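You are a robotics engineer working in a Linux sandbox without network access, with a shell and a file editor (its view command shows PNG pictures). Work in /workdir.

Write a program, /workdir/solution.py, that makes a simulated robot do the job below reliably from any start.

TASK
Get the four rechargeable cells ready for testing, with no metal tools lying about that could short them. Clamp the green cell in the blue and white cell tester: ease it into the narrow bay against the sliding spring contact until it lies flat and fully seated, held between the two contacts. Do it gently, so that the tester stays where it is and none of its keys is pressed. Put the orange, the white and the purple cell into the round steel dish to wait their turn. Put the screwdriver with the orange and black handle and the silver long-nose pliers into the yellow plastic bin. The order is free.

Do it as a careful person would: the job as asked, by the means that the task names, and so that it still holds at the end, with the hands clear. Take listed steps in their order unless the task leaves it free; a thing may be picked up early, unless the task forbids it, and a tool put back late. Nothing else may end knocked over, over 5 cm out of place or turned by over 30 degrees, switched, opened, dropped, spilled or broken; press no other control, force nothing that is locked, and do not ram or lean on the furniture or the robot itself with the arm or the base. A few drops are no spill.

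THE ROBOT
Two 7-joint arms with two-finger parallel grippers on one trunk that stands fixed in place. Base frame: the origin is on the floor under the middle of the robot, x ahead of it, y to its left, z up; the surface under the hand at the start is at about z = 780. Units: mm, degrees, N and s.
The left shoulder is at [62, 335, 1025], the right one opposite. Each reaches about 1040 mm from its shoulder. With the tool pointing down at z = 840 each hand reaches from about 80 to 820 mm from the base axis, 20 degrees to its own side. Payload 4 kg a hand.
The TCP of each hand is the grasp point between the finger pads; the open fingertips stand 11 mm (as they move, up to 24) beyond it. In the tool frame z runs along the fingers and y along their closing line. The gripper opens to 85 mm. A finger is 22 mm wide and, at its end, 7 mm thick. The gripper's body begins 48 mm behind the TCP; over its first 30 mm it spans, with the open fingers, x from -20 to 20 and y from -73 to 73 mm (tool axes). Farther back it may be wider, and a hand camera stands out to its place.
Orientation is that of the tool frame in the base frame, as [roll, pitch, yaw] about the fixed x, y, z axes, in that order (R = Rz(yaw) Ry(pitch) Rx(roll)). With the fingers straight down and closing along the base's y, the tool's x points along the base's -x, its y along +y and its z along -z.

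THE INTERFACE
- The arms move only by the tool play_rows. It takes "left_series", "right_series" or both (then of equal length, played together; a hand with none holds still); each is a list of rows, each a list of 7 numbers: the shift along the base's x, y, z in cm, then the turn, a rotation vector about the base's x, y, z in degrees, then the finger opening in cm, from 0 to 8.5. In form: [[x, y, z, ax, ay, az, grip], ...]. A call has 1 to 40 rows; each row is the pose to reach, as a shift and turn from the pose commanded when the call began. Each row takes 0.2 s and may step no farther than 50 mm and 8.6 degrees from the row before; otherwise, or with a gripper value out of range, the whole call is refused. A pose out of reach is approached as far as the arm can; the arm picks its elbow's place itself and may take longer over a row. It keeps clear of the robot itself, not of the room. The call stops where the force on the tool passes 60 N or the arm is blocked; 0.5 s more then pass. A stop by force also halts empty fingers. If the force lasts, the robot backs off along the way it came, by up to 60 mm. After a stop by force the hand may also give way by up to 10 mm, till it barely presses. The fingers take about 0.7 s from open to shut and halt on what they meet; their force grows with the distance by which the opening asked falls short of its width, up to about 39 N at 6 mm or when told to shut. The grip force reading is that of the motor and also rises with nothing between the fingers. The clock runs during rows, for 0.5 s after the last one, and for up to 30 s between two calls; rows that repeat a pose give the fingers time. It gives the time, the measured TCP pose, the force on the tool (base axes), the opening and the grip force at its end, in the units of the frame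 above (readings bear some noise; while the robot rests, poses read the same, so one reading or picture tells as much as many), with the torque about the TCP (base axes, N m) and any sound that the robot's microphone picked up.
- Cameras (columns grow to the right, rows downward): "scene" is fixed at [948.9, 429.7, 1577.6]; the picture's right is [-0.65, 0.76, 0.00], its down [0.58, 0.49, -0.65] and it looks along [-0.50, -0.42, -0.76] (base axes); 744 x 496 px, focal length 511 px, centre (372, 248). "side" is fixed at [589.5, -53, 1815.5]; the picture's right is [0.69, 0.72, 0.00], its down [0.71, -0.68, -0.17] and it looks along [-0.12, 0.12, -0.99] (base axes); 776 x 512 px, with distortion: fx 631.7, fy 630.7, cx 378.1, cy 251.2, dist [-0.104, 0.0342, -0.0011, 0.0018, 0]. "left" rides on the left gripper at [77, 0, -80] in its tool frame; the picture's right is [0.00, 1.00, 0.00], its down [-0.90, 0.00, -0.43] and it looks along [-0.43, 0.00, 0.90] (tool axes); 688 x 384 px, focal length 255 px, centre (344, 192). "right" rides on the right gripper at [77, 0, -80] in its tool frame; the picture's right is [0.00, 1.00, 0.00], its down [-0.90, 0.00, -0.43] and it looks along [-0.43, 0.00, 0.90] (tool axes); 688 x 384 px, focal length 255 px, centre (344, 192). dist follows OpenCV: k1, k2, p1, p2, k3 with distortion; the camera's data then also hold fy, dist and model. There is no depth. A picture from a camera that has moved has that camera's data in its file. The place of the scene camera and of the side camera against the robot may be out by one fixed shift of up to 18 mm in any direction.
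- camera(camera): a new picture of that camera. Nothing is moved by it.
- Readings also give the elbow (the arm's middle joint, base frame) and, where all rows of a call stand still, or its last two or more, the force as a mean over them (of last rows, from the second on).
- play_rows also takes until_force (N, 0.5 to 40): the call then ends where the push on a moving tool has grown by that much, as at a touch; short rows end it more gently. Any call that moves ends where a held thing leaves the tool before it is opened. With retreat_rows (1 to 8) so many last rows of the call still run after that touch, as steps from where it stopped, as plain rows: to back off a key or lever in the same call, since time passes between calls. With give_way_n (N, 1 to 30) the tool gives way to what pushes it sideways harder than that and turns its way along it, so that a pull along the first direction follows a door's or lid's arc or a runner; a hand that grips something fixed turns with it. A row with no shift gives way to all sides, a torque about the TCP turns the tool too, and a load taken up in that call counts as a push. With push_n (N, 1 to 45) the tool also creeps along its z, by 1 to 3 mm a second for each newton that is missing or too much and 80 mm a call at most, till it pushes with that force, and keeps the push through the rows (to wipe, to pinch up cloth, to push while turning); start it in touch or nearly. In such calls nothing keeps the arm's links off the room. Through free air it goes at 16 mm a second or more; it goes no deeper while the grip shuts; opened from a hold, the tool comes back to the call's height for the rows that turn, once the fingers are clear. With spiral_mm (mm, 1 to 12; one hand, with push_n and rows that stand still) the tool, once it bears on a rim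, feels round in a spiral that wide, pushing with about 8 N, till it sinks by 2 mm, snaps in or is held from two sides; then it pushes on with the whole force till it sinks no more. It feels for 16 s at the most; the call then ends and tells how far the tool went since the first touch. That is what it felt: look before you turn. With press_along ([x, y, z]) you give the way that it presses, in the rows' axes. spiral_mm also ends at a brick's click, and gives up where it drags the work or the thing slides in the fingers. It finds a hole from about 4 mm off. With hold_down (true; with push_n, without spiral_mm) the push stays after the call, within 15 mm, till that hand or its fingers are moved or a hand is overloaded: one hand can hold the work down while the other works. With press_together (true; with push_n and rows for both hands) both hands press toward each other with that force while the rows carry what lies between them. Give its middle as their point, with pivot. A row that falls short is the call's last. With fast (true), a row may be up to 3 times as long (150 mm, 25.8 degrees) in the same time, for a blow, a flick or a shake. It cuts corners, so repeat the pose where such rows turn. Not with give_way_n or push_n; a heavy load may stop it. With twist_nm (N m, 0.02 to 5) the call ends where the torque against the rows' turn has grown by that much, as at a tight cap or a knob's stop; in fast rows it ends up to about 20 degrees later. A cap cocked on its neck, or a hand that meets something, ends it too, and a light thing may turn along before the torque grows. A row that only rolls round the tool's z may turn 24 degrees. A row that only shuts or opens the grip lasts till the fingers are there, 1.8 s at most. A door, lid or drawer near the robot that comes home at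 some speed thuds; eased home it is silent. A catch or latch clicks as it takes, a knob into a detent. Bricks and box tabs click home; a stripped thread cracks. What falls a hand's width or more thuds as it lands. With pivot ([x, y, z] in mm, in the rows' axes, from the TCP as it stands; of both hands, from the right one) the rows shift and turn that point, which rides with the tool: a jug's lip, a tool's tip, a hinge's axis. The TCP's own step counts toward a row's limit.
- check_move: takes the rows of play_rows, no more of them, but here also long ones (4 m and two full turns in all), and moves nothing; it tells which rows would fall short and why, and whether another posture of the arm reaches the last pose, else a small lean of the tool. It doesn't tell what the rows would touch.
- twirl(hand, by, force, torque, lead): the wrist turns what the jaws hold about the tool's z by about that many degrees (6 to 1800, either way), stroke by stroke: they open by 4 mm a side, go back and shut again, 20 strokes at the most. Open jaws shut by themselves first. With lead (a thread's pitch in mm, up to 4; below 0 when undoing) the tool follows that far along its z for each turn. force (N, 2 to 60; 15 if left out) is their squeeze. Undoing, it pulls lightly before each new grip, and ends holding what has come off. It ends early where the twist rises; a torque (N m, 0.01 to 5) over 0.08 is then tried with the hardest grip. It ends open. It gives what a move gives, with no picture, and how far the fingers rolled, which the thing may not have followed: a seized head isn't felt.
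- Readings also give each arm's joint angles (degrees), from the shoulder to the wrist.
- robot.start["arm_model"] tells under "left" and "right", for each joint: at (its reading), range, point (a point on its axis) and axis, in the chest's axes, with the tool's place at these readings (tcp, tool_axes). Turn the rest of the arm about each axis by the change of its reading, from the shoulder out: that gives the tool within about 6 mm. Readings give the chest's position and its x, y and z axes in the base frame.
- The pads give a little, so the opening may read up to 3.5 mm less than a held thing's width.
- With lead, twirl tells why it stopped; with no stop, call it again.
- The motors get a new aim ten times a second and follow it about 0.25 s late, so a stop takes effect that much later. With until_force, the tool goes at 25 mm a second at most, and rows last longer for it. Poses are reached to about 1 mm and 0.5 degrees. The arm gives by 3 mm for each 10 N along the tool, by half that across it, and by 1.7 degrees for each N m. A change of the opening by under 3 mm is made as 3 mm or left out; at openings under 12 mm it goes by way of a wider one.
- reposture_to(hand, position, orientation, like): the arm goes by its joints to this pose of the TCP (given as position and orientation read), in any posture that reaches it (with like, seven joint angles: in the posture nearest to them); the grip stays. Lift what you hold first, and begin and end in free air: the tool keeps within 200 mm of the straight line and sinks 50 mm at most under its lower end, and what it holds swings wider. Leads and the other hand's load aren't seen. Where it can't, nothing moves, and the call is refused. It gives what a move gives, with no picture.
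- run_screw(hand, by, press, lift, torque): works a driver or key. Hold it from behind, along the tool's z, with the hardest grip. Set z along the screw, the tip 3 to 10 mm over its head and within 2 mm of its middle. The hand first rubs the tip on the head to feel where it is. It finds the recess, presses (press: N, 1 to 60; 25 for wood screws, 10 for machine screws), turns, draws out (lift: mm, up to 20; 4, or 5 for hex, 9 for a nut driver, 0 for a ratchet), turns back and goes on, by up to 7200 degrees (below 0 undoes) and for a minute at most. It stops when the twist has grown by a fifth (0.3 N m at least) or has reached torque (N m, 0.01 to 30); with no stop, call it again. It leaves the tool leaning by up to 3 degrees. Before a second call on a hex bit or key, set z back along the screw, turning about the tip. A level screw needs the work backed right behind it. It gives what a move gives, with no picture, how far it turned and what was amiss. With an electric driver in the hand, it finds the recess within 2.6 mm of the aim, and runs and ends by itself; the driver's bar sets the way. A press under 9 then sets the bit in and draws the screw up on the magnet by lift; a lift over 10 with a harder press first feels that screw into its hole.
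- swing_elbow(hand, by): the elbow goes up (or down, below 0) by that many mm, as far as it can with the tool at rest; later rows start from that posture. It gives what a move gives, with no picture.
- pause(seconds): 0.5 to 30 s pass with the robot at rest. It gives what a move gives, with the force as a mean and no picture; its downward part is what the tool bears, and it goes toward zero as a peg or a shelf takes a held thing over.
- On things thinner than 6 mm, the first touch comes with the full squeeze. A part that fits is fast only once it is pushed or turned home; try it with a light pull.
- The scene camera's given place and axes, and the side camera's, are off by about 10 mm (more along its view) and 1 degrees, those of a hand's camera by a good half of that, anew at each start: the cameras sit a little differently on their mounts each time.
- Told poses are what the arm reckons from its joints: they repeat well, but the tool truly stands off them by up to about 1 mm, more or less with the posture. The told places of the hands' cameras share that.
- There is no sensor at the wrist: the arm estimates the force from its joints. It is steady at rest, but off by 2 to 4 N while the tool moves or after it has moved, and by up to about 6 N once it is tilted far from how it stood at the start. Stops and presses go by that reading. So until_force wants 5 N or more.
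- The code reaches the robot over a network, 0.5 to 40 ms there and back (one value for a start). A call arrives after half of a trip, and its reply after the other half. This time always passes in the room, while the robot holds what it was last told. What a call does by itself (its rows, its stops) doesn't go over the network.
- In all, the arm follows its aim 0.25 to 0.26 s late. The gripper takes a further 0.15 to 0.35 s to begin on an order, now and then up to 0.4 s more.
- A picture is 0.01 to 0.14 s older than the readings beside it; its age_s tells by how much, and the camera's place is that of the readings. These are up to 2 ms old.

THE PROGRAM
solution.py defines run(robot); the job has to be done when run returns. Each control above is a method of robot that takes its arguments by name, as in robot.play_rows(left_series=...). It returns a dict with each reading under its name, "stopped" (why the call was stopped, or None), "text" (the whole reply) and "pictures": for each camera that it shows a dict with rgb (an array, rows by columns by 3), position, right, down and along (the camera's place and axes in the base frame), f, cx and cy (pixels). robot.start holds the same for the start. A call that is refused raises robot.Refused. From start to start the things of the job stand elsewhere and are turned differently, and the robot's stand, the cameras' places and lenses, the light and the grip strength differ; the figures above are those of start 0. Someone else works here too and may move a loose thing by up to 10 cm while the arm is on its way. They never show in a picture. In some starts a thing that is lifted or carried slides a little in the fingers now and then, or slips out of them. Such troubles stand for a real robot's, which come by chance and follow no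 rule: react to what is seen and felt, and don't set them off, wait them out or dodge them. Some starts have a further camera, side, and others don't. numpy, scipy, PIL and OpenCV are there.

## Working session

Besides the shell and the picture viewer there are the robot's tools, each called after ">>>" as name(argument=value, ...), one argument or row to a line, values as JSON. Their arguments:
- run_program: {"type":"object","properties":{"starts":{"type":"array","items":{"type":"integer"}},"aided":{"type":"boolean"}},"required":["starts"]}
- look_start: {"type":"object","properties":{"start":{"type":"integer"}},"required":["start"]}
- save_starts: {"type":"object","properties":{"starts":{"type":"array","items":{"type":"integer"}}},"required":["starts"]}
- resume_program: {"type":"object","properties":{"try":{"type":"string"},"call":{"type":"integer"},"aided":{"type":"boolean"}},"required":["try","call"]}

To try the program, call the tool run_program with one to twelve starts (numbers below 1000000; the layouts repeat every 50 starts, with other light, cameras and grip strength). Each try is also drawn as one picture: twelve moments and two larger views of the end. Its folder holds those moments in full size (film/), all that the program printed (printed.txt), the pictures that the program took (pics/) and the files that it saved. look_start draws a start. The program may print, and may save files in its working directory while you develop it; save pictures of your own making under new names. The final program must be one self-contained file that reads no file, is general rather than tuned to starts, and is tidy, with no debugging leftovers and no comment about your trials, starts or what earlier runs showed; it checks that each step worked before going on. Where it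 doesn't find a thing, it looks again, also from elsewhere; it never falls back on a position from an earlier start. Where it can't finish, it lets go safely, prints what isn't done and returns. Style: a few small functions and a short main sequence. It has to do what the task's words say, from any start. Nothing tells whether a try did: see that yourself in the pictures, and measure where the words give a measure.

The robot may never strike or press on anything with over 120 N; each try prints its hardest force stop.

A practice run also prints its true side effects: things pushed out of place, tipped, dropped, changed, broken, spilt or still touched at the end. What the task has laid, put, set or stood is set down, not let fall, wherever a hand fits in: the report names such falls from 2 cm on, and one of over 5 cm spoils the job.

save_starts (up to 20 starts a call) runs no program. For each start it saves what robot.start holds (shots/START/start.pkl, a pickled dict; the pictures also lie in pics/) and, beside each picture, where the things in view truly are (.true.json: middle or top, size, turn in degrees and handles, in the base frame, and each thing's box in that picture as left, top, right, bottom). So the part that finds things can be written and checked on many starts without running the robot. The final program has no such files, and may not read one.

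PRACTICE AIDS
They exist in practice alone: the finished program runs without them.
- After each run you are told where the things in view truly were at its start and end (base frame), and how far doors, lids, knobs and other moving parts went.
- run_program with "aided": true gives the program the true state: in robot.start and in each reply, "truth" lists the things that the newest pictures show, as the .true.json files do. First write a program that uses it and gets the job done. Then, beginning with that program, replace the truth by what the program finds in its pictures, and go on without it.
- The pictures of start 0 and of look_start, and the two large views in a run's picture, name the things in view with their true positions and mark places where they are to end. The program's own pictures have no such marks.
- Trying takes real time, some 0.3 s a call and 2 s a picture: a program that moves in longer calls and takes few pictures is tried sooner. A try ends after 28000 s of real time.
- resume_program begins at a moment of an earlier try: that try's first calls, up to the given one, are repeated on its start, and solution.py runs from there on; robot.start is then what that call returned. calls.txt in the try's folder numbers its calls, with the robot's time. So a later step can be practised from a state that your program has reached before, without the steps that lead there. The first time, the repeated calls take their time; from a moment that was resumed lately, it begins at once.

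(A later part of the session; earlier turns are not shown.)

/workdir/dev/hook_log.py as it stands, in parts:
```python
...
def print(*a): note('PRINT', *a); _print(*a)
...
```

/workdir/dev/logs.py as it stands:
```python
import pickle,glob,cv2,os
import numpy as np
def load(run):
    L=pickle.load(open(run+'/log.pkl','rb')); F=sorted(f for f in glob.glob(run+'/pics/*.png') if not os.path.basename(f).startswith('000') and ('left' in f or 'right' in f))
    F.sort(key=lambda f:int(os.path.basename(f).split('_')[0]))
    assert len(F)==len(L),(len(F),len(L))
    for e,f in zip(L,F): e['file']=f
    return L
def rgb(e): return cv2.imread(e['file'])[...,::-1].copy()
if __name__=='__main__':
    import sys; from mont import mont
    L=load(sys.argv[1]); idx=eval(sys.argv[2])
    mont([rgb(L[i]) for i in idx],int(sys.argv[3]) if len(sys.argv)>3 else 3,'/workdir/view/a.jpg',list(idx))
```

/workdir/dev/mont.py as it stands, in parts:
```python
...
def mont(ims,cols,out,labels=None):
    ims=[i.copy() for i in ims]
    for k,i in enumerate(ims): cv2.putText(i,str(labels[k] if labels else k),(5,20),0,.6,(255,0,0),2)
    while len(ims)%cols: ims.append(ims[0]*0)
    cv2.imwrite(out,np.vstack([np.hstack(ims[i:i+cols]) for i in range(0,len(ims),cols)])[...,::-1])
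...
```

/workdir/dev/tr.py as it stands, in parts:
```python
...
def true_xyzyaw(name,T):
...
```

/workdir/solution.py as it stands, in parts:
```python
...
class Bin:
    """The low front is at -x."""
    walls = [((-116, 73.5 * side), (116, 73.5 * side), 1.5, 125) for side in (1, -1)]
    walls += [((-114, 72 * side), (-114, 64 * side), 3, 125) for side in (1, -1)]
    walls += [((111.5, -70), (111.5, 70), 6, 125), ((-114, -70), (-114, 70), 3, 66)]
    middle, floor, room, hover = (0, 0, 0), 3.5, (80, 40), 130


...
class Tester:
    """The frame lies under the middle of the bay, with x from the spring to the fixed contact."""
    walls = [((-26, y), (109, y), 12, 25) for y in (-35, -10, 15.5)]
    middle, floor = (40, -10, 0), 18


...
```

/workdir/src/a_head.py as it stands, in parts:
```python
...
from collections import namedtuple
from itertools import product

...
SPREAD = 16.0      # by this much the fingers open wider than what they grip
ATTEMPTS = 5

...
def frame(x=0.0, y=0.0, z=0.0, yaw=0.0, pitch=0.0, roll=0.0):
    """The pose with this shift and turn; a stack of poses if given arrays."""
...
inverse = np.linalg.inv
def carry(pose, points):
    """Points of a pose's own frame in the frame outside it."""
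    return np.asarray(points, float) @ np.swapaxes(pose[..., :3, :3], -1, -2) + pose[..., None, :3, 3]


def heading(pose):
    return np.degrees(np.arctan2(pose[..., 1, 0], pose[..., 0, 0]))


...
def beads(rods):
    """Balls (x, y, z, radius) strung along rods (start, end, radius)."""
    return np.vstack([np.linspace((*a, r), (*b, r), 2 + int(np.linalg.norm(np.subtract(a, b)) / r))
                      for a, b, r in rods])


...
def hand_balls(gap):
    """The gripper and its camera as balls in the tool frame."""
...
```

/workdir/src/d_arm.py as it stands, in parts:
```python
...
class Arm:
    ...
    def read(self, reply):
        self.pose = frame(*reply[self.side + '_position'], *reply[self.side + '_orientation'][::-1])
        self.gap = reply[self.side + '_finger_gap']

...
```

```bash
cd /workdir; cat > dev/q1.py <<'EOF'
import sys; sys.path.insert(0,'dev')
from logs import *
from scipy.spatial.transform import Rotation as Rot
for r in sorted(glob.glob('runs/01[01]_*')):
    L=load(r); o=[]
    for i,e in enumerate(L):
        if e['load']=='pliers' and e['tag'].endswith('pick_up'):
            g=e['grasp'][1]; o.append((np.round(g[:2,3]),np.round(Rot.from_matrix(g[:3,:3]@np.diag([-1,1,-1])).as_euler('xyz',degrees=True)),e['gap'],e['truth'].get('long-nose pliers',{}).get('tilt')))
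    print(r,*o,sorted({e['truth']['pliers handle']['now'] for e in L if 'pliers handle' in e['truth']}))
L=load('runs/011_start21')
for i in range(12,22): print(i,L[i]['truth'].get('pliers handle',{}).get('now'),L[i]['truth'].get('long-nose pliers',{}).get('centre'),L[i]['truth'].get('long-nose pliers',{}).get('yaw'))
for s,a in ((7,range(18,27)),(10,range(18,27)),(3,range(18,22))):
    L=load(f'runs/011_start{s}'); print([(i,L[i]['tag'][-8:],t['centre'],t['yaw'],t['tilt']) for i in a for t in [L[i]['truth'].get('cross screwdriver')] if t][::2])
EOF
python3 dev/q1.py
```

```text
runs/010_start0 (array([-56.,  25.]), array([ -5.,  -0., -22.]), 6.3, 0) [-0.0, 1.3]
runs/010_start28 (array([-52., -21.]), array([-0., 12., 22.]), 6.5, 2) [-0.0, 0.1]
runs/011_start1 (array([-3.,  0.]), array([0., 0., 0.]), 16.3, 1) [-0.0]
runs/011_start10 (array([-78., -28.]), array([   0.,    5., -172.]), 7.2, 0) [-0.0, 0.1, 0.3]
runs/011_start12 (array([-6.,  0.]), array([ 0., -7.,  0.]), 16.0, 0) [-0.0]
runs/011_start13 (array([-0., -0.]), array([  0.,  -7., 180.]), 16.3, 0) [-0.0]
runs/011_start2 (array([-3.,  0.]), array([0., 0., 0.]), 16.3, 0) [-0.0]
runs/011_start21 (array([2., 0.]), array([ 0., 12.,  0.]), 15.9, 0) [-0.0, 0.3, 13.8]
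runs/011_start29 (array([3., 0.]), array([ 0., 15.,  0.]), 16.3, 0) [-0.0, 0.1]
runs/011_start3 (array([-3.,  1.]), array([-3., -0.,  0.]), 16.8, 0) [-0.0]
runs/011_start5 (array([-4.,  0.]), array([  0.,   3., 180.]), 16.6, 3) [-0.0]
runs/011_start6 (array([-4., -1.]), array([ 3., -3., -0.]), 15.9, 3) [-0.0]
runs/011_start7 (array([-58.,  23.]), array([  0.,   3., 158.]), 6.4, 0) [-0.0, 0.5]
runs/011_start9 (array([-3.,  0.]), array([0., 0., 0.]), 16.5, 0) [-0.0]
12 -0.0 [810.0, 140.0, 783.0] 0.0
13 -0.0 [810.0, 140.0, 783.0] 0.0
14 None [841.0, 206.0, 784.0] 24.0
15 None [841.0, 206.0, 784.0] 24.0
16 None [841.0, 206.0, 784.0] 24.0
17 13.8 [841.0, 206.0, 784.0] 24.0
18 13.8 [841.0, 206.0, 784.0] 24.0
19 13.8 [841.0, 206.0, 784.0] 24.0
20 -0.0 [801.0, 209.0, 965.0] 25.0
21 -0.0 [434.0, 204.0, 965.0] 81.0
[(18, 'p/steady', [614.0, 28.0, 795.0], -177.0, 0), (20, 'overlook', [604.0, 33.0, 795.0], -176.0, 22), (22, 'overlook', [604.0, 33.0, 795.0], -176.0, 22), (24, 'p/steady', [604.0, 33.0, 795.0], -176.0, 22), (26, '/pick_up', [604.0, 34.0, 977.0], -176.0, 22)]
[(18, 'p/steady', [580.0, 10.0, 795.0], -10.0, 0), (20, 'overlook', [579.0, 13.0, 795.0], -9.0, 0), (22, 'overlook', [579.0, 13.0, 795.0], -9.0, 0), (24, 'p/steady', [579.0, 13.0, 795.0], -9.0, 0), (26, '/pick_up', [578.0, 12.0, 978.0], -10.0, 2)]
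[(18, 'p/steady', [535.0, -44.0, 795.0], -174.0, 0), (20, 'p/steady', [607.0, -111.0, 795.0], -169.0, 0)]
```

```bash
cd /workdir; cat > dev/q2.py <<'EOF'
import sys; sys.path.insert(0,'dev')
from logs import *; from tr import *; from mont import mont
exec(open('src/a_head.py').read())
MOUNT=frame(77,0,-80,yaw=90,roll=-25.4)
def crop(e,name,half,k):
    t=true_xyzyaw(name,e['truth'])
    if t is None: return np.zeros((2*half*k,2*half*k,3),'u1')
    p=e['pic']; A=np.array([p['right'],p['down'],p['along']]); c=carry(frame(*t),[(-30 if name=='pliers' else 0,0,7)])[0]
    q=A@(c-p['position']); uv=q[:2]/q[2]*p['f']+[p['cx'],p['cy']]
    im=cv2.getRectSubPix(rgb(e),(2*half,2*half),tuple(map(float,uv)))
    return cv2.resize(im,None,fx=k,fy=k,interpolation=cv2.INTER_CUBIC)
if __name__=='__main__':
  ims=[];lab=[]
  R=sorted(glob.glob('runs/01[01]_*'))[:12]
  LL=[load(r) for r in R]
  e=LL[0][0]; print(inverse(e['tool'])[:3,:3]@np.array([e['pic'][k] for k in ('right','down','along')]).T, MOUNT[:3,:3])
  for sel,name,h,k in ((lambda L:L[1],'white cell',27,3),(lambda L:[e for e in L if e['job']=='white cell'][0],'white cell',27,3),(lambda L:[e for e in L if e['job']=='white cell'][1],'white cell',81,1),
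     (lambda L:[e for e in L if e['job']=='white cell'][-1],'white cell',40,2),(lambda L:L[-1],'white cell',27,3),(lambda L:L[3],'pliers',81,1),(lambda L:[e for e in L if e['job']=='pliers'][0],'pliers',81,1),(lambda L:[e for e in L if e['job']=='pliers'][-1],'pliers',81,1),(lambda L:L[3],'dish',81,1)):
    for r,L in zip(R,LL):
        ims.append(cv2.resize(crop(sel(L),name,h,k),(162,162))); lab.append(r.split('start')[1])
  mont(ims,12,'view/a.jpg',lab)
EOF
python3 dev/q2.py
```

```text
[[-1.03523554e-03 -9.02824782e-01 -4.30187936e-01]
 [ 9.99988623e-01 -5.05793037e-04 -1.39915572e-03]
 [ 9.50281340e-04 -4.30229447e-01  9.02821019e-01]] [[ 1.66533454e-16 -9.03335293e-01 -4.28935133e-01]
 [ 1.00000000e+00  1.66533454e-16  8.32667268e-17]
 [ 0.00000000e+00 -4.28935133e-01  9.03335293e-01]]
```

View /workdir/view/a.jpg

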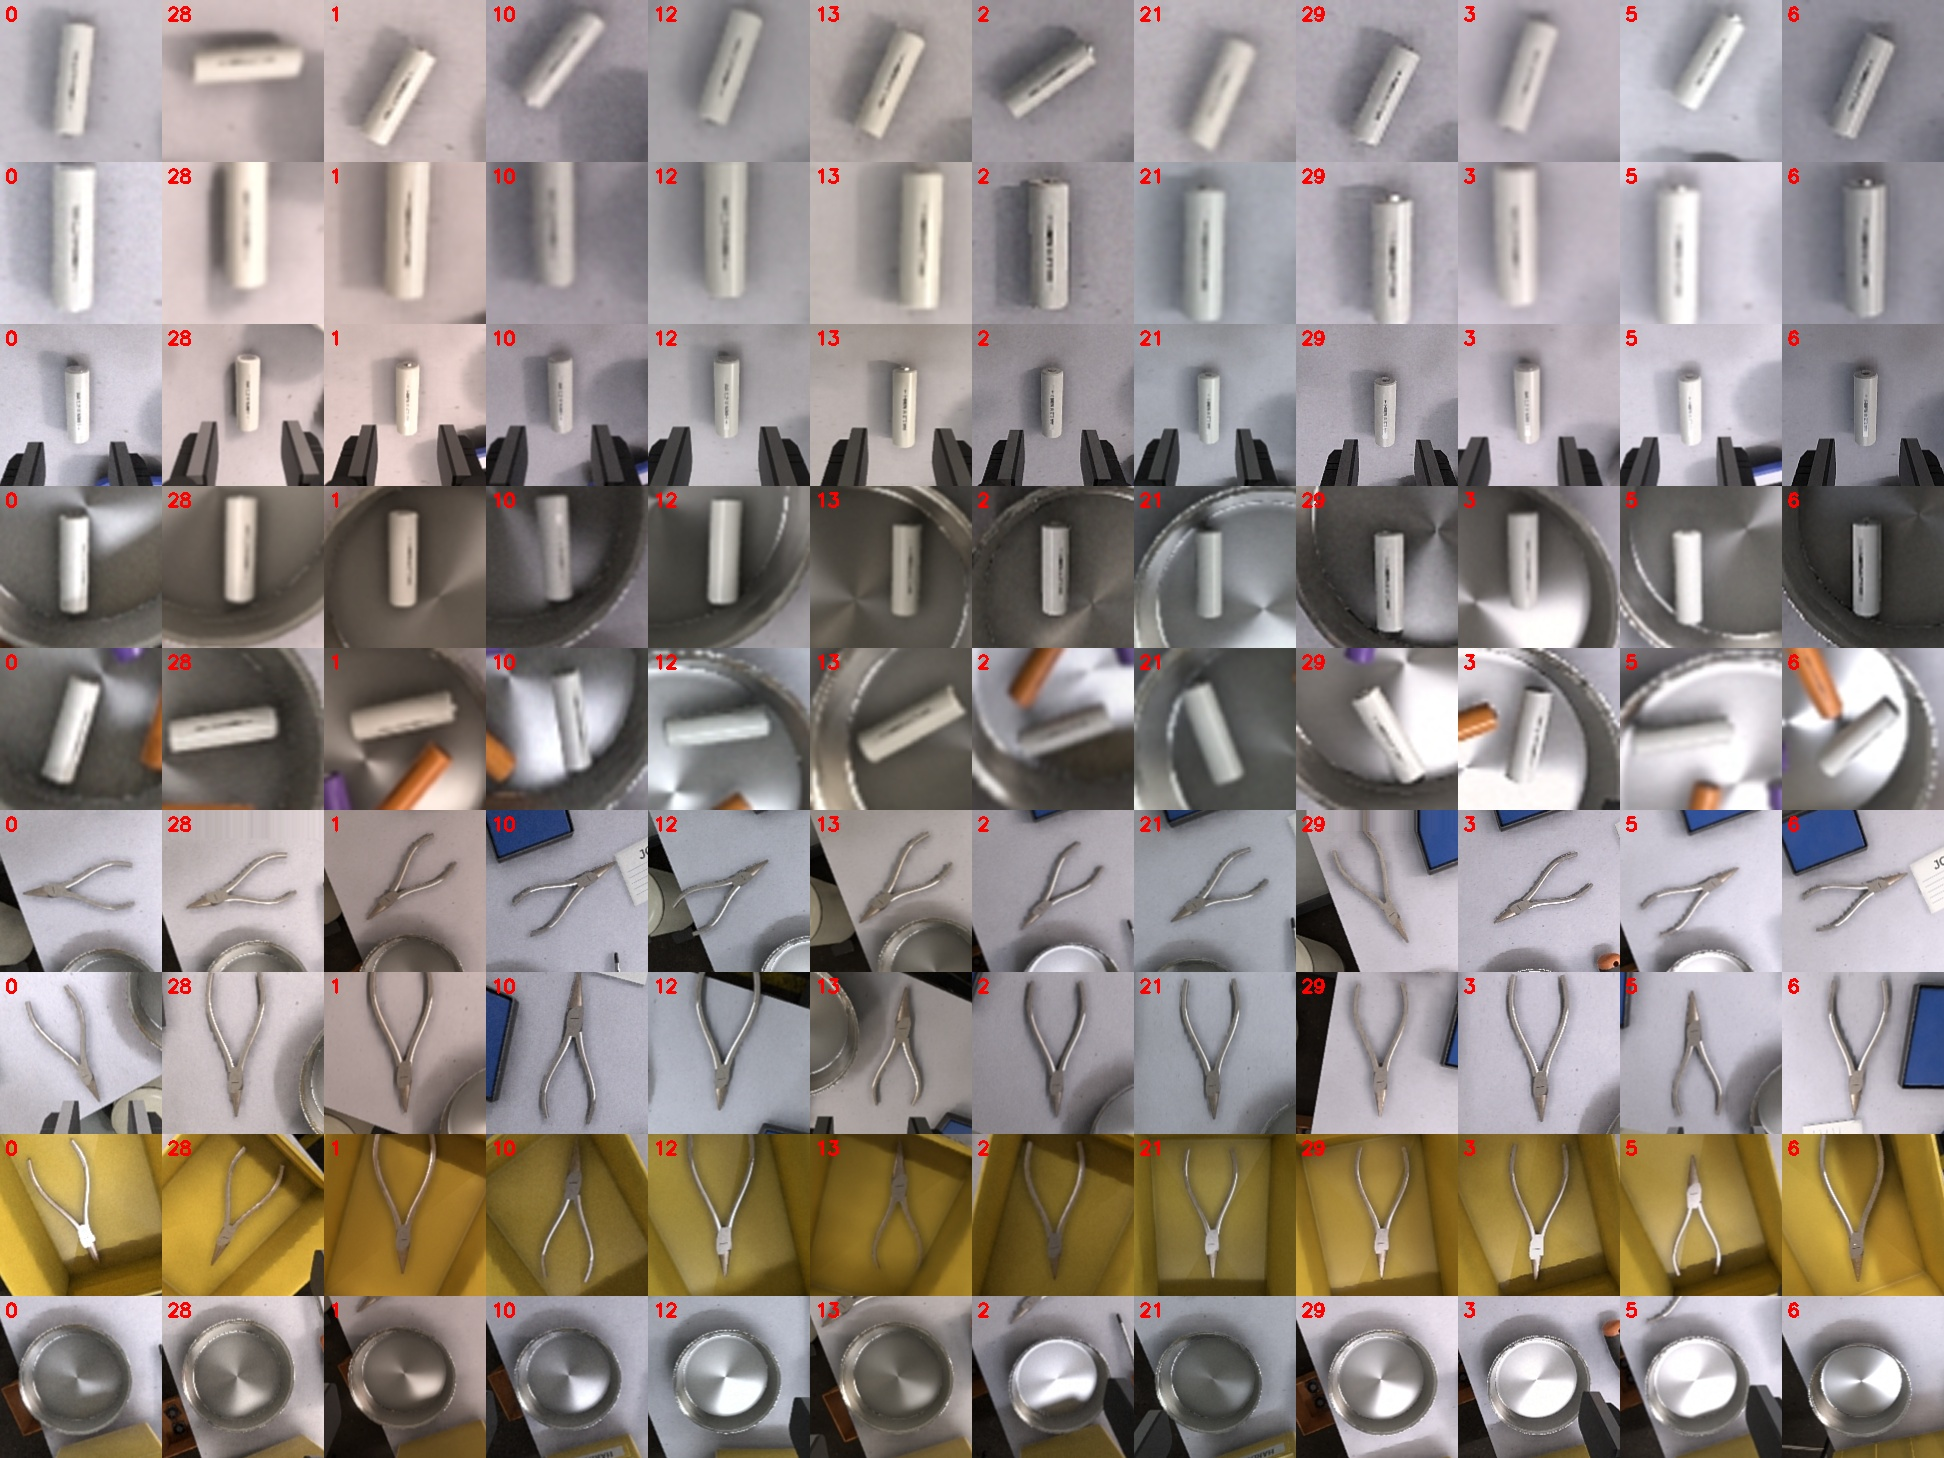

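```bash
cd /workdir; cat > src/b_things.py <<'EOF'

# ---------------------------------------------------------------- the things

Edge = namedtuple('Edge', 'points normals colour facing round')


@dataclass
class Shape:
    """A thing's build, in a frame that lies on its support with x along the thing."""
    edges: list              # what the cameras see of it
    walls: list              # what is in the hand's way: (start, end, radius, height)
    axis: float              # height of its middle line, or of a container's rim
    body: np.ndarray = None  # balls that stand for it while it is carried
    grips: list = None       # where to grip it: (x, y, yaw, width)
    bite: float = 0          # how far the fingertips go past its middle line
    round: bool = False
    floor: float = 0         # height of a container's floor
    room: tuple = (0, 0)     # half length and breadth of that floor


def edge(corners, height, colour, facing=0, round=False):
    """A line with the colour on its left.

    With facing 1 it shows only from its right side, with -1 only from its left. A round edge is
    the flank of a body turned about the x axis.
    """
    corners = np.column_stack([corners, np.broadcast_to(height, len(corners))])
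    run = np.r_[0, np.cumsum(np.linalg.norm(np.diff(corners, axis=0), axis=1))]
    stations = np.linspace(0, run[-1], int(np.clip(run[-1] / 4, 4, 40)) + 1)
    line = np.column_stack([np.interp(stations, run, column) for column in corners.T])
    normals = np.cross(np.diff(line, axis=0), (0, 0, 1))
    return Edge((line[1:] + line[:-1]) / 2, unit(normals), colour, facing, round)


def both_sides(corners, *rest, **more):
    """An edge on the side of +y, going along -x, and its mirror image."""
    return [edge(corners, *rest, **more), edge([(x, -y) for x, y in corners[::-1]], *rest, **more)]


def ring(radius, start=0, end=360):
    angles = np.radians(np.linspace(start, end, 17))
    return radius * np.column_stack([np.cos(angles), np.sin(angles)])


def cell_shape(colour):
    edges = both_sides([(22, 7), (-22, 7)], 7, colour, round=True)
    for x, facing in product((24.5, -24.5), (1, -1)):
        across = [(x, y * np.sign(x)) for y in (-5, 0, 5)]
        edges.append(edge(across, 7 - facing * np.array([4.4, 6.5, 4.4]), colour, facing))
    return Shape(edges, [((-20, 0), (20, 0), 7, 14)], 7, beads([((-19, 0, 7), (19, 0, 7), 7)]),
                 grips=[(0, 0, 0, 14)], bite=4, round=True)


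def screwdriver_shape():
    edges = both_sides([(28, 13), (8, 16), (-28, 15)], 15, 'dark', round=True)
    edges += both_sides([(56, 13), (36, 13)], 15, 'orange', round=True)
    edges += both_sides([(150, 3), (66, 3)], 15, 'steel', round=True)
    edges += [edge([(34, 8), (34, -8)], 26, 'orange'), edge([(-30, -9), (-30, 9)], 28, 'orange')]
    rods = [(-31, 20, 16), (30, 47, 13), (62, 155, 3.5)]
    return Shape(edges, [((a, 0), (b, 0), r, 15 + r) for a, b, r in rods], 15,
                 beads([((a, 0, 15), (b, 0, 15), r) for a, b, r in rods]),
                 grips=[(0, 0, 0, 32), (10, 0, 0, 32)], bite=10, round=True)


def pliers_shape(opening):
    """The frame lies under the pivot, with x toward the nose."""
    def swung(points):
        return carry(frame(yaw=-opening / 2), [(x, y, 0) for x, y in points])[:, :2].tolist()

    jaw = [(x, -y) for x, y in swung([(44, -1), (13, -6.8), (1, -8.3), (-8, -9)])]
    outer = swung([(-15, 9.5), (-27, 12.8), (-41, 19), (-51, 24), (-64, 28.7), (-77, 31), (-92, 30), (-106, 26)])
    inner = swung([(-105, 22.5), (-92, 25.5), (-78, 26), (-65, 22.7), (-48, 15), (-31, 6.8)])
    edges = [edge for line in (jaw, outer, inner) for edge in both_sides(line, 3.5, 'steel')]
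    spine = [(42, 0), (0, 0), (-20, 0)] + swung([(-50, 19), (-77, 28), (-106, 24)])
    walls = [((a[0], a[1] * side), (b[0], b[1] * side), radius, 7)
             for a, b, radius in zip(spine, spine[1:], (4, 9, 6, 4, 3)) for side in (1, -1)]
    handle = zip(swung([(-57, 22.6), (-76, 28)]), (22, 8))
    grips = [(x, y * side, -side * (slope + opening / 2), 7) for (x, y), slope in handle for side in (1, -1)]
    return Shape(edges, walls, 3.5, beads([((*a, 3.5), (*b, 3.5), r) for a, b, r, _ in walls]),
                 grips=[(-3, 0, 0, 17)] + grips, bite=4.2)


def bin_shape():
    """The low front is at -x."""
    edges = both_sides([(110, 75), (-110, 75)], 125, 'yellow', facing=-1)
    edges += both_sides([(105, 72.5), (-105, 72.5)], 0, 'yellow', facing=1)
    edges += [edge([(117.5, -68), (117.5, 68)], 125, 'yellow', facing=-1),
              edge([(115, -65), (115, 65)], 0, 'yellow', facing=1),
              edge([(-116, 55), (-116, -55)], 65, 'yellow', facing=-1),
              edge([(-115, 65), (-115, -65)], 0, 'yellow', facing=1)]
    walls = [((-116, 73.5 * side), (116, 73.5 * side), 1.5, 125) for side in (1, -1)]
    walls += [((-114, 72 * side), (-114, 64 * side), 3, 125) for side in (1, -1)]
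    walls += [((111.5, -70), (111.5, 70), 6, 125), ((-114, -70), (-114, 70), 3, 66)]
    return Shape(edges, walls, 125, floor=3.5, room=(112, 70))


def dish_shape():
    edges = [edge(ring(73.5, start, start + 90), 42, 'any') for start in range(0, 360, 90)]
    rim = ring(71)
    return Shape(edges, [(a, b, 4, 42) for a, b in zip(rim, rim[1:])], 42, floor=14, room=(60, 60))


def tester_shape():
    """The frame lies under the middle of the bay, with x from the spring to the fixed contact."""
    face = [[(106, 24.5), (-22, 24.5)], [(-22, -44), (106, -44)], [(118, -32), (118, 12)], [(-34.5, -15), (-34.5, -33)]]
    screen = [(73.7, -33.7), (73.7, 21), (107.7, 21), (107.7, -33.7), (73.7, -33.7)]
    edges = [edge(line, 18, 'pale') for line in face + list(zip(screen, screen[1:]))]
    return Shape(edges, [((-26, y), (109, y), 12, 25) for y in (-35, -10, 15.5)], 18, floor=18, room=(30, 12))


class Thing:
    def __init__(self, name, shapes, home=None):
        self.name, self.shapes, self.home = name, shapes, home
        self.shape, self.pose = shapes[0], None

EOF
python3 - <<'EOF'
def sub(p,a,b):
    s=open(p).read(); assert a in s,(p,a); open(p,'w').write(s.replace(a,b))
sub('src/a_head.py',"from itertools import product","from dataclasses import dataclass\nfrom itertools import product")
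sub('src/a_head.py',"def heading(pose):","def unit(vectors):\n    return vectors / np.linalg.norm(vectors, axis=-1, keepdims=True)\n\n\ndef heading(pose):")
EOF
cat > src/c_see.py <<'EOF'

# ---------------------------------------------------------------- seeing

def colour_maps(rgb):
    """For each colour a picture that is higher where it shows; a clear edge steps by 1 or more."""
    r, g, b = cv2.GaussianBlur(rgb.astype(np.float32), (0, 0), 0.6).transpose(2, 0, 1)
    grey = (r + g + b) / 3 + 15
    light = np.log(grey)
    warmth = cv2.GaussianBlur(((r + g) / 2 - b) / grey, (0, 0), 0.8)
    around = cv2.medianBlur(np.clip(warmth * 100 + 100, 0, 255).astype(np.uint8), 61) / np.float32(100) - 1
    return {'green': (g - np.maximum(r, b)) / 18, 'purple': ((r + b) / 2 - g - 0.2 * abs(b - r)) / 16,
            'orange': (r - g - 0.3 * abs(g - b)) / 18, 'yellow': (np.minimum(r, g) - b) / 25,
            'pale': r / 35, 'dark': -light / 0.25, 'any': light / 0.15,
            'white': (light + 3 * abs(warmth - around)) / 0.15,
            'steel': (4 * abs(warmth - around) - light) / 0.2}


def sample(image, pixels):
    """The image's values at an array of (column, row) places."""
    places = (pixels - 0.5).astype(np.float32)
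    return cv2.remap(image, places, None, cv2.INTER_LINEAR, borderMode=cv2.BORDER_REPLICATE)


class View:
    """A picture from a hand camera."""

    def __init__(self, picture, arm):
        self.arm, self.tool, self.rgb = arm, arm.pose, picture['rgb']
        self.focal, self.centre = picture['f'], np.array([picture['cx'], picture['cy']])
        self.maps = colour_maps(self.rgb)
        self.open = np.zeros(self.rgb.shape[:2], np.uint8)
        self.open[3:-3, 3:-3] = 1
        self.hide(self.tool, hand_balls(arm.gap))
        self.open_to_load = self.open.copy()
        if arm.load:
            self.hide(self.tool @ inverse(arm.grasp.tool), arm.load.shape.body)

    def camera(self):
        return self.tool @ self.arm.mount

    def project(self, points, camera=None):
        """Pixels and depths of points."""
        local = carry(inverse(self.camera() if camera is None else camera), points)
        depth = np.maximum(local[..., 2], 1)
        return local[..., :2] / depth[..., None] * self.focal + self.centre, depth

    def hide(self, pose, balls):
        for pixel, depth, radius in zip(*self.project(carry(pose, balls[:, :3])), balls[:, 3]):
            if depth > 40:
                cv2.circle(self.open, pixel.astype(int).tolist(), int(radius * self.focal / depth) + 2, 0, -1)

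    def shows(self, pixels, held=False):
        mask = self.open_to_load if held else self.open
        column, row = np.clip(pixels, 0, np.subtract(mask.shape[::-1], 1)).astype(int).T
        return mask[row, column].T > 0


Mark = namedtuple('Mark', 'view points across pixels weights good')


def marks(view, shape, pose, span, held=False):
    """For each edge in view, where it truly lies in the picture, sought within span mm."""
    eye = carry(inverse(pose), [view.camera()[:3, 3]])[0]
    found = []
    for points, normals, colour, facing, is_round in shape.edges:
        facing_ok = facing * ((eye - points) * normals).sum(1) >= 0
        if is_round:
            flank = unit(np.cross((1, 0, 0), points * (1, 0, 1) - eye))
            points = points * (1, 0, 1) + points[:, 1:2] * flank
        pixels, depth = view.project(carry(pose, points))
        along = unit(view.project(carry(pose, points + np.cross((0, 0, 1), normals)))[0] - pixels)
        across = along[:, ::-1] * (-1, 1)
        keep = facing_ok & view.shows(pixels, held)
        if keep.sum() < 3:
            continue
        points, pixels, along, across = points[keep], pixels[keep], along[keep], across[keep]
        scale = view.focal / np.median(depth)
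        width = max(span * scale, 2)
        offsets = np.arange(-np.ceil(width) - 2, np.ceil(width) + 2.1, 0.5)
        lines = pixels[:, None] + offsets[:, None] * across[:, None]
        profile = sum(sample(view.maps[colour], lines + k * along[:, None]) for k in (-1, 0, 1)) / 3
        step, offsets = profile[:, :-6] - profile[:, 6:], offsets[3:-3]
        step = abs(step) if colour == 'any' else step
        best = 1 + (step * np.exp(-0.5 * (offsets / width) ** 2))[:, 1:-1].argmax(1)
        before, peak, after = (step[np.arange(len(step)), best + k] for k in (-1, 0, 1))
        shift = offsets[best] + np.clip(0.25 * (after - before) / np.maximum(2 * peak - before - after, 1e-3), -1, 1)
        weights = np.clip(peak, 0, 1)
        good = weights * np.exp(-0.5 * (shift / (1 + scale)) ** 2)
        found.append(Mark(view, points, across, pixels + shift[:, None] * across, weights, good))
    return found


def fit(views, shape, model, slack, spans, held=False):
    """Fit an outline to pictures.

    model(values, view) gives the thing's pose and the camera's; slack is how far each value is
    expected to lie from zero. Returns the values and the marks of the best fit.
    """
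    def misfit(values):
        parts = [values / slack]
        for view, points, across, pixels, weights in targets:
            pose, camera = model(values, view)
            parts.append(weights * ((view.project(carry(pose, points), camera)[0] - pixels) * across).sum(1))
        return np.concatenate(parts)

    values = np.zeros(len(slack))
    for span in spans:
        targets = []
        for view in views:
            found = marks(view, shape, model(values, view), span, held)
    return values
EOF
```

```text
(no output)
```

```bash
cd /workdir; cat > src/c_see.py <<'EOF'

# ---------------------------------------------------------------- seeing

def colour_maps(rgb):
    """For each colour a picture that is higher where it shows; a clear edge steps by 1 or more."""
    r, g, b = cv2.GaussianBlur(rgb.astype(np.float32), (0, 0), 0.6).transpose(2, 0, 1)
    grey = (r + g + b) / 3 + 15
    light = np.log(grey)
    warmth = cv2.GaussianBlur(((r + g) / 2 - b) / grey, (0, 0), 0.8)
    around = cv2.medianBlur(np.clip(warmth * 100 + 100, 0, 255).astype(np.uint8), 61) / np.float32(100) - 1
    return {'green': (g - np.maximum(r, b)) / 18, 'purple': ((r + b) / 2 - g - 0.2 * abs(b - r)) / 16,
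            'orange': (r - g - 0.3 * abs(g - b)) / 18, 'yellow': (np.minimum(r, g) - b) / 25,
            'pale': r / 35, 'dark': -light / 0.25, 'any': light / 0.15,
            'white': (light + 3 * abs(warmth - around)) / 0.15,
            'steel': (4 * abs(warmth - around) - light) / 0.2}


def sample(image, pixels):
    """The image's values at a table of (column, row) places."""
    places = (pixels - 0.5).astype(np.float32)
    return cv2.remap(image, places, None, cv2.INTER_LINEAR, borderMode=cv2.BORDER_REPLICATE)


class View:
    """A picture from a hand camera, with a mask of what the hand and its load leave free."""

    def __init__(self, picture, arm):
        self.arm, self.tool = arm, arm.pose
        self.focal, self.centre = picture['f'], np.array([picture['cx'], picture['cy']])
        self.maps = colour_maps(picture['rgb'])
        self.free = np.zeros(picture['rgb'].shape[:2], np.uint8)
        self.free[4:-4, 4:-4] = 1
        self.hide(inverse(arm.mount), hand_balls(arm.gap))
        if arm.load:
            self.hide(inverse(arm.grasp.tool @ arm.mount), arm.load.shape.body)

    def local(self, pose):
        """A pose as the camera sees it."""
        return inverse(self.tool @ self.arm.mount) @ pose

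    def pixels(self, points):
        return points[..., :2] / np.maximum(points[..., 2:], 1) * self.focal + self.centre

    def hide(self, pose, balls):
        centres = carry(pose, balls[:, :3])
        for pixel, depth, radius in zip(self.pixels(centres), centres[:, 2], balls[:, 3]):
            if depth > 40:
                cv2.circle(self.free, pixel.astype(int).tolist(), int(radius * self.focal / depth) + 2, 0, -1)

    def shows(self, pixels):
        column, row = np.clip(pixels, 0, np.subtract(self.free.shape[::-1], 1)).astype(int).T
        return self.free[row, column].T > 0


Trace = namedtuple('Trace', 'points across pixels weights match share')


def trace(view, line, pose, span):
    """Where an edge truly runs in a picture, within span mm of where the pose puts it."""
    eye = inverse(pose)[:3, 3]
    points = line.points
    due = line.facing * ((eye - points) * line.normals).sum(1) >= 0
    if line.round:
        centres = points * (1, 0, 1)
        points = centres + points[:, 1:2] * unit(np.cross((1, 0, 0), centres - eye))
    local = carry(pose, points)
    pixels = view.pixels(local)
    along = unit(view.pixels(carry(pose, points + np.cross((0, 0, 1), line.normals))) - pixels)
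    keep = due & view.shows(pixels)
    if keep.sum() < 3:
        return None
    points, pixels, along = points[keep], pixels[keep], along[keep]
    across = along[:, ::-1] * (-1, 1)
    scale = view.focal / np.median(local[keep, 2])
    width = max(span * scale, 1.5)
    offsets = np.arange(-np.ceil(width) - 2, np.ceil(width) + 2.1, 0.5)
    rays = pixels[:, None] + offsets[:, None] * across[:, None]
    profile = sum(sample(view.maps[line.colour], rays + k * along[:, None]) for k in (-1, 0, 1)) / 3
    step, offsets = profile[:, :-6] - profile[:, 6:], offsets[3:-3]
    step = abs(step) if line.colour == 'any' else step
    best = 1 + (step * np.exp(-0.5 * (offsets / width) ** 2))[:, 1:-1].argmax(1)
    before, peak, after = (step[np.arange(len(step)), best + k] for k in (-1, 0, 1))
    shift = offsets[best] + np.clip((after - before) / np.maximum(2 * peak - before - after, 1e-3) / 4, -2, 2)
    weights = np.clip(peak, 0, 1)
    match = np.mean(weights * np.exp(-0.5 * (shift / (0.8 + scale)) ** 2))
    return Trace(points, across, pixels + shift[:, None] * across, weights, match, keep.mean())


def fit(views, shape, model, slack, spans):
    """Fit an outline to pictures; give the values found and how well it matches (0 to 1).

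    model(values, view) is the thing's pose as that camera sees it, and slack is how far each value
    may be expected to lie from zero. One more value takes up the swelling of blurred edges.
    """
    def traces(view, span):
        found = (trace(view, line, model(values[:-1], view), span) for line in shape.edges)
        return [each for each in found if each]

    def misfit(values):
        parts = [values / (*slack, 0.5) / 2]
        for view, (points, across, pixels, weights) in targets:
            seen = view.pixels(carry(model(values[:-1], view), points))
            parts.append(weights * (((seen - pixels) * across).sum(1) + values[-1]))
        return np.concatenate(parts)

    values = np.zeros(len(slack) + 1)
    for span in spans:
        targets = [(view, [np.concatenate(column) for column in list(zip(*found))[:4]])
                   for view in views for found in [traces(view, span)] if found]
        values = least_squares(misfit, values, loss='cauchy', f_scale=0.3 + span / 5, max_nfev=8).x
    found = [each for view in views for each in traces(view, 2)]
    expected = len(views) * sum(0.5 if line.facing else 1 for line in shape.edges)
    shares = sum(each.share for each in found)
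    return values[:-1], sum(each.match * each.share for each in found) / max(shares, 0.6 * expected)


def candidates(view, shape, height, centre, radius, count=4):
    """The likeliest places of an outline, from a plan view of the picture at that height."""
    lines = [line for line in shape.edges if line.facing <= 0 and abs(line.points[0, 2] - shape.axis) < 20]
    points = np.vstack([line.points for line in lines])
    middle = np.r_[(points.min(0) + points.max(0))[:2] / 2, 0]
    extent = np.linalg.norm((points - middle)[:, :2], axis=1).max()
    half, margin = int(radius / PIXEL), int(extent / PIXEL) + 2
    ticks = np.arange(-half - margin, half + margin) * PIXEL
    plan = np.stack(np.broadcast_arrays(centre[0] + ticks, centre[1] + ticks[:, None], height + shape.axis), -1)
    pixels = view.pixels(carry(view.local(frame()), plan))
    slopes = {}
    for colour in {line.colour for line in lines}:
        flat = cv2.GaussianBlur(sample(cv2.GaussianBlur(view.maps[colour], (0, 0), 0.7), pixels), (0, 0), 0.7)
        slope = -(cv2.Sobel(flat, -1, 1, 0) + 1j * cv2.Sobel(flat, -1, 0, 1)) / 4 * view.shows(pixels)
        slope /= np.hypot(abs(slope), 0.5)
        slope = slope ** 2 if colour == 'any' else slope
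        slopes[colour] = slope.real.astype(np.float32), slope.imag.astype(np.float32)

    best, best_yaw = np.zeros((2, 2 * half, 2 * half), np.float32)
    for yaw in np.arange(0, 360, min(np.degrees(5 / extent), 10)):
        score, turn = np.zeros_like(best), frame(yaw=yaw)
        for line in lines:
            stride = 1 + len(line.points) // 9
            places = np.rint(carry(turn, line.points[::stride] - middle)[:, :2] / PIXEL).astype(int) + margin
            normals = carry(turn, line.normals[::stride]) @ (1, 1j, 0)
            normals = normals ** (2 if line.colour == 'any' else 1) / len(places) / len(lines)
            for (column, row), normal in zip(places, normals):
                for slope, weight in zip(slopes[line.colour], (normal.real, normal.imag)):
                    cv2.scaleAdd(slope[row:row + 2 * half, column:column + 2 * half], weight, score, score)
        best_yaw[score > best] = yaw
        best = np.maximum(best, score)

    found = []
    for _ in range(count):
        row, column = np.unravel_index(best.argmax(), best.shape)
        if best[row, column] > 0.15:
            x, y = plan[row + margin, column + margin, :2]
            found.append(frame(x, y, height, best_yaw[row, column]) @ frame(*-middle))
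        cv2.circle(best, (int(column), int(row)), 5, 0, -1)
    return found


def refine(view, shape, pose):
    """The pose on its support that matches a picture best, and how well."""
    def moved(values):
        return pose @ frame(values[0], values[1], 0, values[2])

    values, match = fit([view], shape, lambda values, view: view.local(moved(values)), (10, 10, 10), (7, 4, 2))
    return match, moved(values)


def fit_mount(arm, thing, views):
    """Find how the camera sits on the hand, from views of one thing from several sides."""
    def model(values, view):
        return inverse(view.tool @ arm.mount @ frame(*values[3:])) @ thing.pose @ frame(*values[:2], 0, values[2])

    values, match = fit(views, thing.shape, model, (10, 10, 5, 6, 6, 6, 0.7, 0.7, 0.7), (14, 8, 4, 2, 1))
    arm.mount = arm.mount @ frame(*values[3:])
    thing.pose = thing.pose @ frame(*values[:2], 0, values[2])
    return match

EOF
sed -i 's/^ATTEMPTS = 5/PIXEL = 2.0        # mm to a pixel of a plan view\nATTEMPTS = 5/' src/a_head.py
cat > dev/vis.py <<'EOF'
import sys,time; sys.path.insert(0,'/workdir/dev')
from logs import *; from tr import *; from mont import mont
exec(''.join(open(f'/workdir/src/{f}.py').read() for f in ('a_head','b_things','c_see')))
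from types import SimpleNamespace as NS
Grasp=namedtuple('Grasp','merit tool width')
SH={'tester':tester_shape(),'bin':bin_shape(),'dish':dish_shape(),'screwdriver':screwdriver_shape(),'pliers':pliers_shape(0),**{c+' cell':cell_shape(c) for c in('green','orange','purple','white')}}
M0=frame(77,0,-80,yaw=90,roll=-25.4)
def view(e,arm):
    arm.pose,arm.gap=e['tool'],e['gap']; arm.load=NS(shape=SH[e['load']]) if e['load'] else None; arm.grasp=Grasp(*e['grasp'][:3]) if e['grasp'] else None
    im=rgb(e); v=View({**e['pic'],'rgb':im},arm); v.rgb=im; return v
def tpose(e,name):
    t=true_xyzyaw(name,e['truth'])
    return None if t is None else frame(*t)
def arms_of(run):
    M=pickle.load(open('/workdir/dev/mounts.pkl','rb'))[run]
    return {s:NS(mount=M[s]) for s in M}
def err(name,T,P):
    d=inverse(T)@P; a=heading(d)
    if 'cell' in name: a=(a+90)%180-90
    if name=='dish': a=0; d=P-T
    return np.array([d[0,3],d[1,3],a])
def draw(v,shape,pose,span=2,k=3,local=False,box=None):
    im=cv2.resize(v.rgb,None,fx=k,fy=k,interpolation=cv2.INTER_CUBIC); P=pose if local else v.local(pose); pts=[]
    for line in shape.edges:
        t=trace(v,line,P,span)
        if t:
            for a,b,w in zip(v.pixels(carry(P,t.points)),t.pixels,t.weights):
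                cv2.circle(im,(a*k).astype(int).tolist(),1,(255,0,0),-1); cv2.circle(im,(b*k).astype(int).tolist(),1,(0,255,0) if w>.6 else (0,0,255),-1); pts.append(a*k)
    if box:
        c=(np.min(pts,0)+np.max(pts,0))/2 if pts else np.array(im.shape[1::-1])/2; h=max(np.ptp(pts,axis=0).max()*.6+20,50) if pts else 500
        im=cv2.resize(cv2.getRectSubPix(im,(int(2*h),int(2*h)),tuple(map(float,c))),(box,box),interpolation=cv2.INTER_AREA)
    return im
EOF
cat > dev/c1.py <<'EOF'
from vis import *
M={}
for r in sorted(glob.glob('runs/01[01]_*')):
    L=load(r); M[r]={}
    for side,name in (('left','bin'),('right','tester')):
        arm=NS(mount=M0); E=[e for e in L if 'calibrate' in e['tag'] and e['side']==side]; V=[view(e,arm) for e in E]
        T=next(p for p in (tpose(e,name) for e in E) if p is not None)
        t0=time.time(); c=candidates(V[1],SH[name],780,(500,0),400); rs=sorted([refine(V[1],SH[name],p) for p in c],key=lambda a:-a[0]); t1=time.time()
        th=NS(shape=SH[name],pose=rs[0][1]); m=fit_mount(arm,th,V); d=inverse(M0)@arm.mount
        print(r[5:],side[0],np.round([a[0] for a in rs[:3]],2),err(name,T,rs[0][1]).round(0),f'{m:.2f}',err(name,T,th.pose).round(1),d[:3,3].round(1),Rotation.from_matrix(d[:3,:3]).as_rotvec(degrees=True).round(2),f'{t1-t0:.1f} {time.time()-t1:.1f}')
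        M[r][side]=arm.mount
pickle.dump(M,open('dev/mounts.pkl','wb'))
EOF
python3 dev/c1.py
```

```text
010_start0 l [0.52 0.5  0.4 ] [ 4.  1. -0.] 0.84 [-0.6 -0.3 -0.2] [ 1.2 -1.5  4.9] [-0.01  0.43  0.26] 0.4 0.2
010_start0 r [0.83 0.52 0.42] [-4. -1.  1.] 0.98 [-2.7 -1.6  0.9] [-0.6 -0.1 -5.5] [-0.03  0.19 -0.  ] 0.5 0.1
010_start28 l [0.9  0.56 0.46] [ 6.  1. -1.] 0.93 [-1.5 -0.  -0.7] [ 5.9 -1.  -2.5] [-0.22  0.18  0.03] 0.4 0.2
010_start28 r [0.98 0.98 0.51] [ 2. -7.  1.] 0.97 [-2.7 -1.3  0.6] [-2.6  5.9  2.2] [-0.22  0.36  0.09] 0.5 0.2
011_start1 l [0.96 0.65 0.51] [ 0. -5.  0.] 0.91 [-1.4  0.1  0.1] [-0.6 -1.1 -1.7] [-1.18  0.03  0.01] 0.4 0.2
011_start1 r [0.83 0.83 0.51] [-7.  5. -0.] 0.98 [-1.  -1.8 -0.2] [ 3.2 -4.5 -7. ] [ 0.39 -0.1   0.02] 0.5 0.2
011_start10 l [0.79 0.79 0.51] [2. 4. 0.] 0.89 [-0.8 -0.5 -0. ] [-3.5  3.  -2.5] [-0.09 -0.07  0.12] 0.4 0.2
011_start10 r [0.96 0.96 0.48] [ 6. -3.  1.] 0.98 [-2.2 -1.7  0.9] [3.1 2.7 4.4] [-0.68  0.13  0.1 ] 0.5 0.2
011_start12 l [0.91 0.91 0.69] [-5. -1.  0.] 0.93 [-0.9 -0.3  0.7] [5.  0.  1.3] [-0.2  -0.04 -0.13] 0.4 0.2
011_start12 r [0.77 0.77 0.51] [ 5. -4.  0.] 0.98 [-2.6 -1.2  0.4] [ 1.7  6.8 11.6] [ 0.46 -0.16 -0.04] 0.5 0.1
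011_start13 l [0.33 0.23 0.22] [-7. -6. -0.] 0.84 [-0.1 -0.7 -0.5] [-6.   0.   7.8] [-0.06 -0.64  0.08] 0.4 0.2
011_start13 r [0.77 0.45 0.41] [-6.  0.  0.] 0.97 [-2.4 -1.2  0.2] [  3.4   0.5 -10.6] [ 0.12 -0.64  0.14] 0.5 0.2
011_start2 l [0.41 0.33 0.15] [  15.    6. -180.] 0.69 [  23.9    0.3 -179.5] [ -5.5  -0.4 -12.7] [ 0.52  0.02 -0.14] 0.4 0.2
011_start2 r [0.8  0.51 0.51] [-5. -0.  0.] 0.98 [-2.2 -1.6  0.7] [ -2.5  -0.5 -11.1] [-0.24  0.53 -0.61] 0.5 0.2
011_start21 l [0.53 0.48 0.25] [-1. -4.  0.] 0.89 [-1.1  0.4  0.1] [ 2.8 -3.  -5.7] [ 0.02 -0.09  0.05] 0.6 0.3
011_start21 r [0.75 0.47 0.4 ] [-8. -2.  0.] 0.97 [-2.2 -1.6  0.5] [-1.3  0.7 -9.6] [ 0.33 -0.28 -0.1 ] 0.5 0.2
011_start29 l [0.97 0.66 0.63] [ 5. -2.  0.] 0.93 [-2.3 -0.   0.4] [-4.8 -5.8 -1.8] [-0.51 -0.23 -0.35] 0.4 0.2
011_start29 r [0.8  0.52 0.41] [-11.  -0.   0.] 0.97 [  1.8   9.1 -14.4] [ -1.8  -6.1 -12.3] [-0.31 -2.74 14.26] 0.5 0.2
011_start3 l [0.36 0.14 0.09] [ 19.   4. 179.] 0.73 [ 23.8  -1.5 178.7] [  2.5   1.3 -14.2] [ 0.64 -0.16 -0.03] 0.4 0.2
011_start3 r [0.8  0.51 0.45] [6. 5. 0.] 0.98 [-2.1 -0.4 -0.5] [7.3 0.7 9.3] [0.12 0.15 0.73] 0.5 0.2
011_start5 l [0.77 0.47 0.37] [6. 6. 0.] 0.90 [-1.9  0.1  0.3] [ 6.2 -6.6 -5.8] [-0.47  0.26 -0.02] 0.4 0.2
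011_start5 r [0.82 0.52 0.51] [ 0. -9.  0.] 0.98 [-1.8 -1.   0.2] [-3.   7.8 -4.8] [-0.26 -0.16 -0.2 ] 0.4 0.2
011_start6 l [0.98 0.68 0.58] [ 6. -4.  0.] 0.95 [-1.7 -0.   0.4] [ 1.7 -3.5 -1.4] [0.2  0.79 0.13] 0.4 0.2
011_start6 r [0.99 0.61 0.57] [-5. -3.  0.] 0.97 [-3.  -1.2  0.5] [-4.4  0.4  2.6] [ 0.5   0.38 -0.08] 0.4 0.1
011_start7 l [0.81 0.81 0.7 ] [-7.  6.  0.] 0.92 [-1.6  0.1  0.2] [ 3.9  2.8 -3.3] [-0.85  0.22  0.15] 0.4 0.2
011_start7 r [0.76 0.49 0.44] [-3. -9.  1.] 0.98 [-2.5 -1.6  0.6] [-4.5  7.7 -9.7] [-0.03 -0.27 -0.04] 0.4 0.1
011_start9 l [0.88 0.57 0.48] [-0.  5. -0.] 0.91 [-2.1 -0.1 -0. ] [ 2.  -6.9 -4.9] [-0.43 -0.04 -0.12] 0.4 0.2
011_start9 r [0.82 0.5  0.38] [5. 3. 0.] 0.98 [-2.1 -1.2  0.1] [ 7.1  5.6 -7. ] [-0.05  0.31  0.39] 0.4 0.1
```

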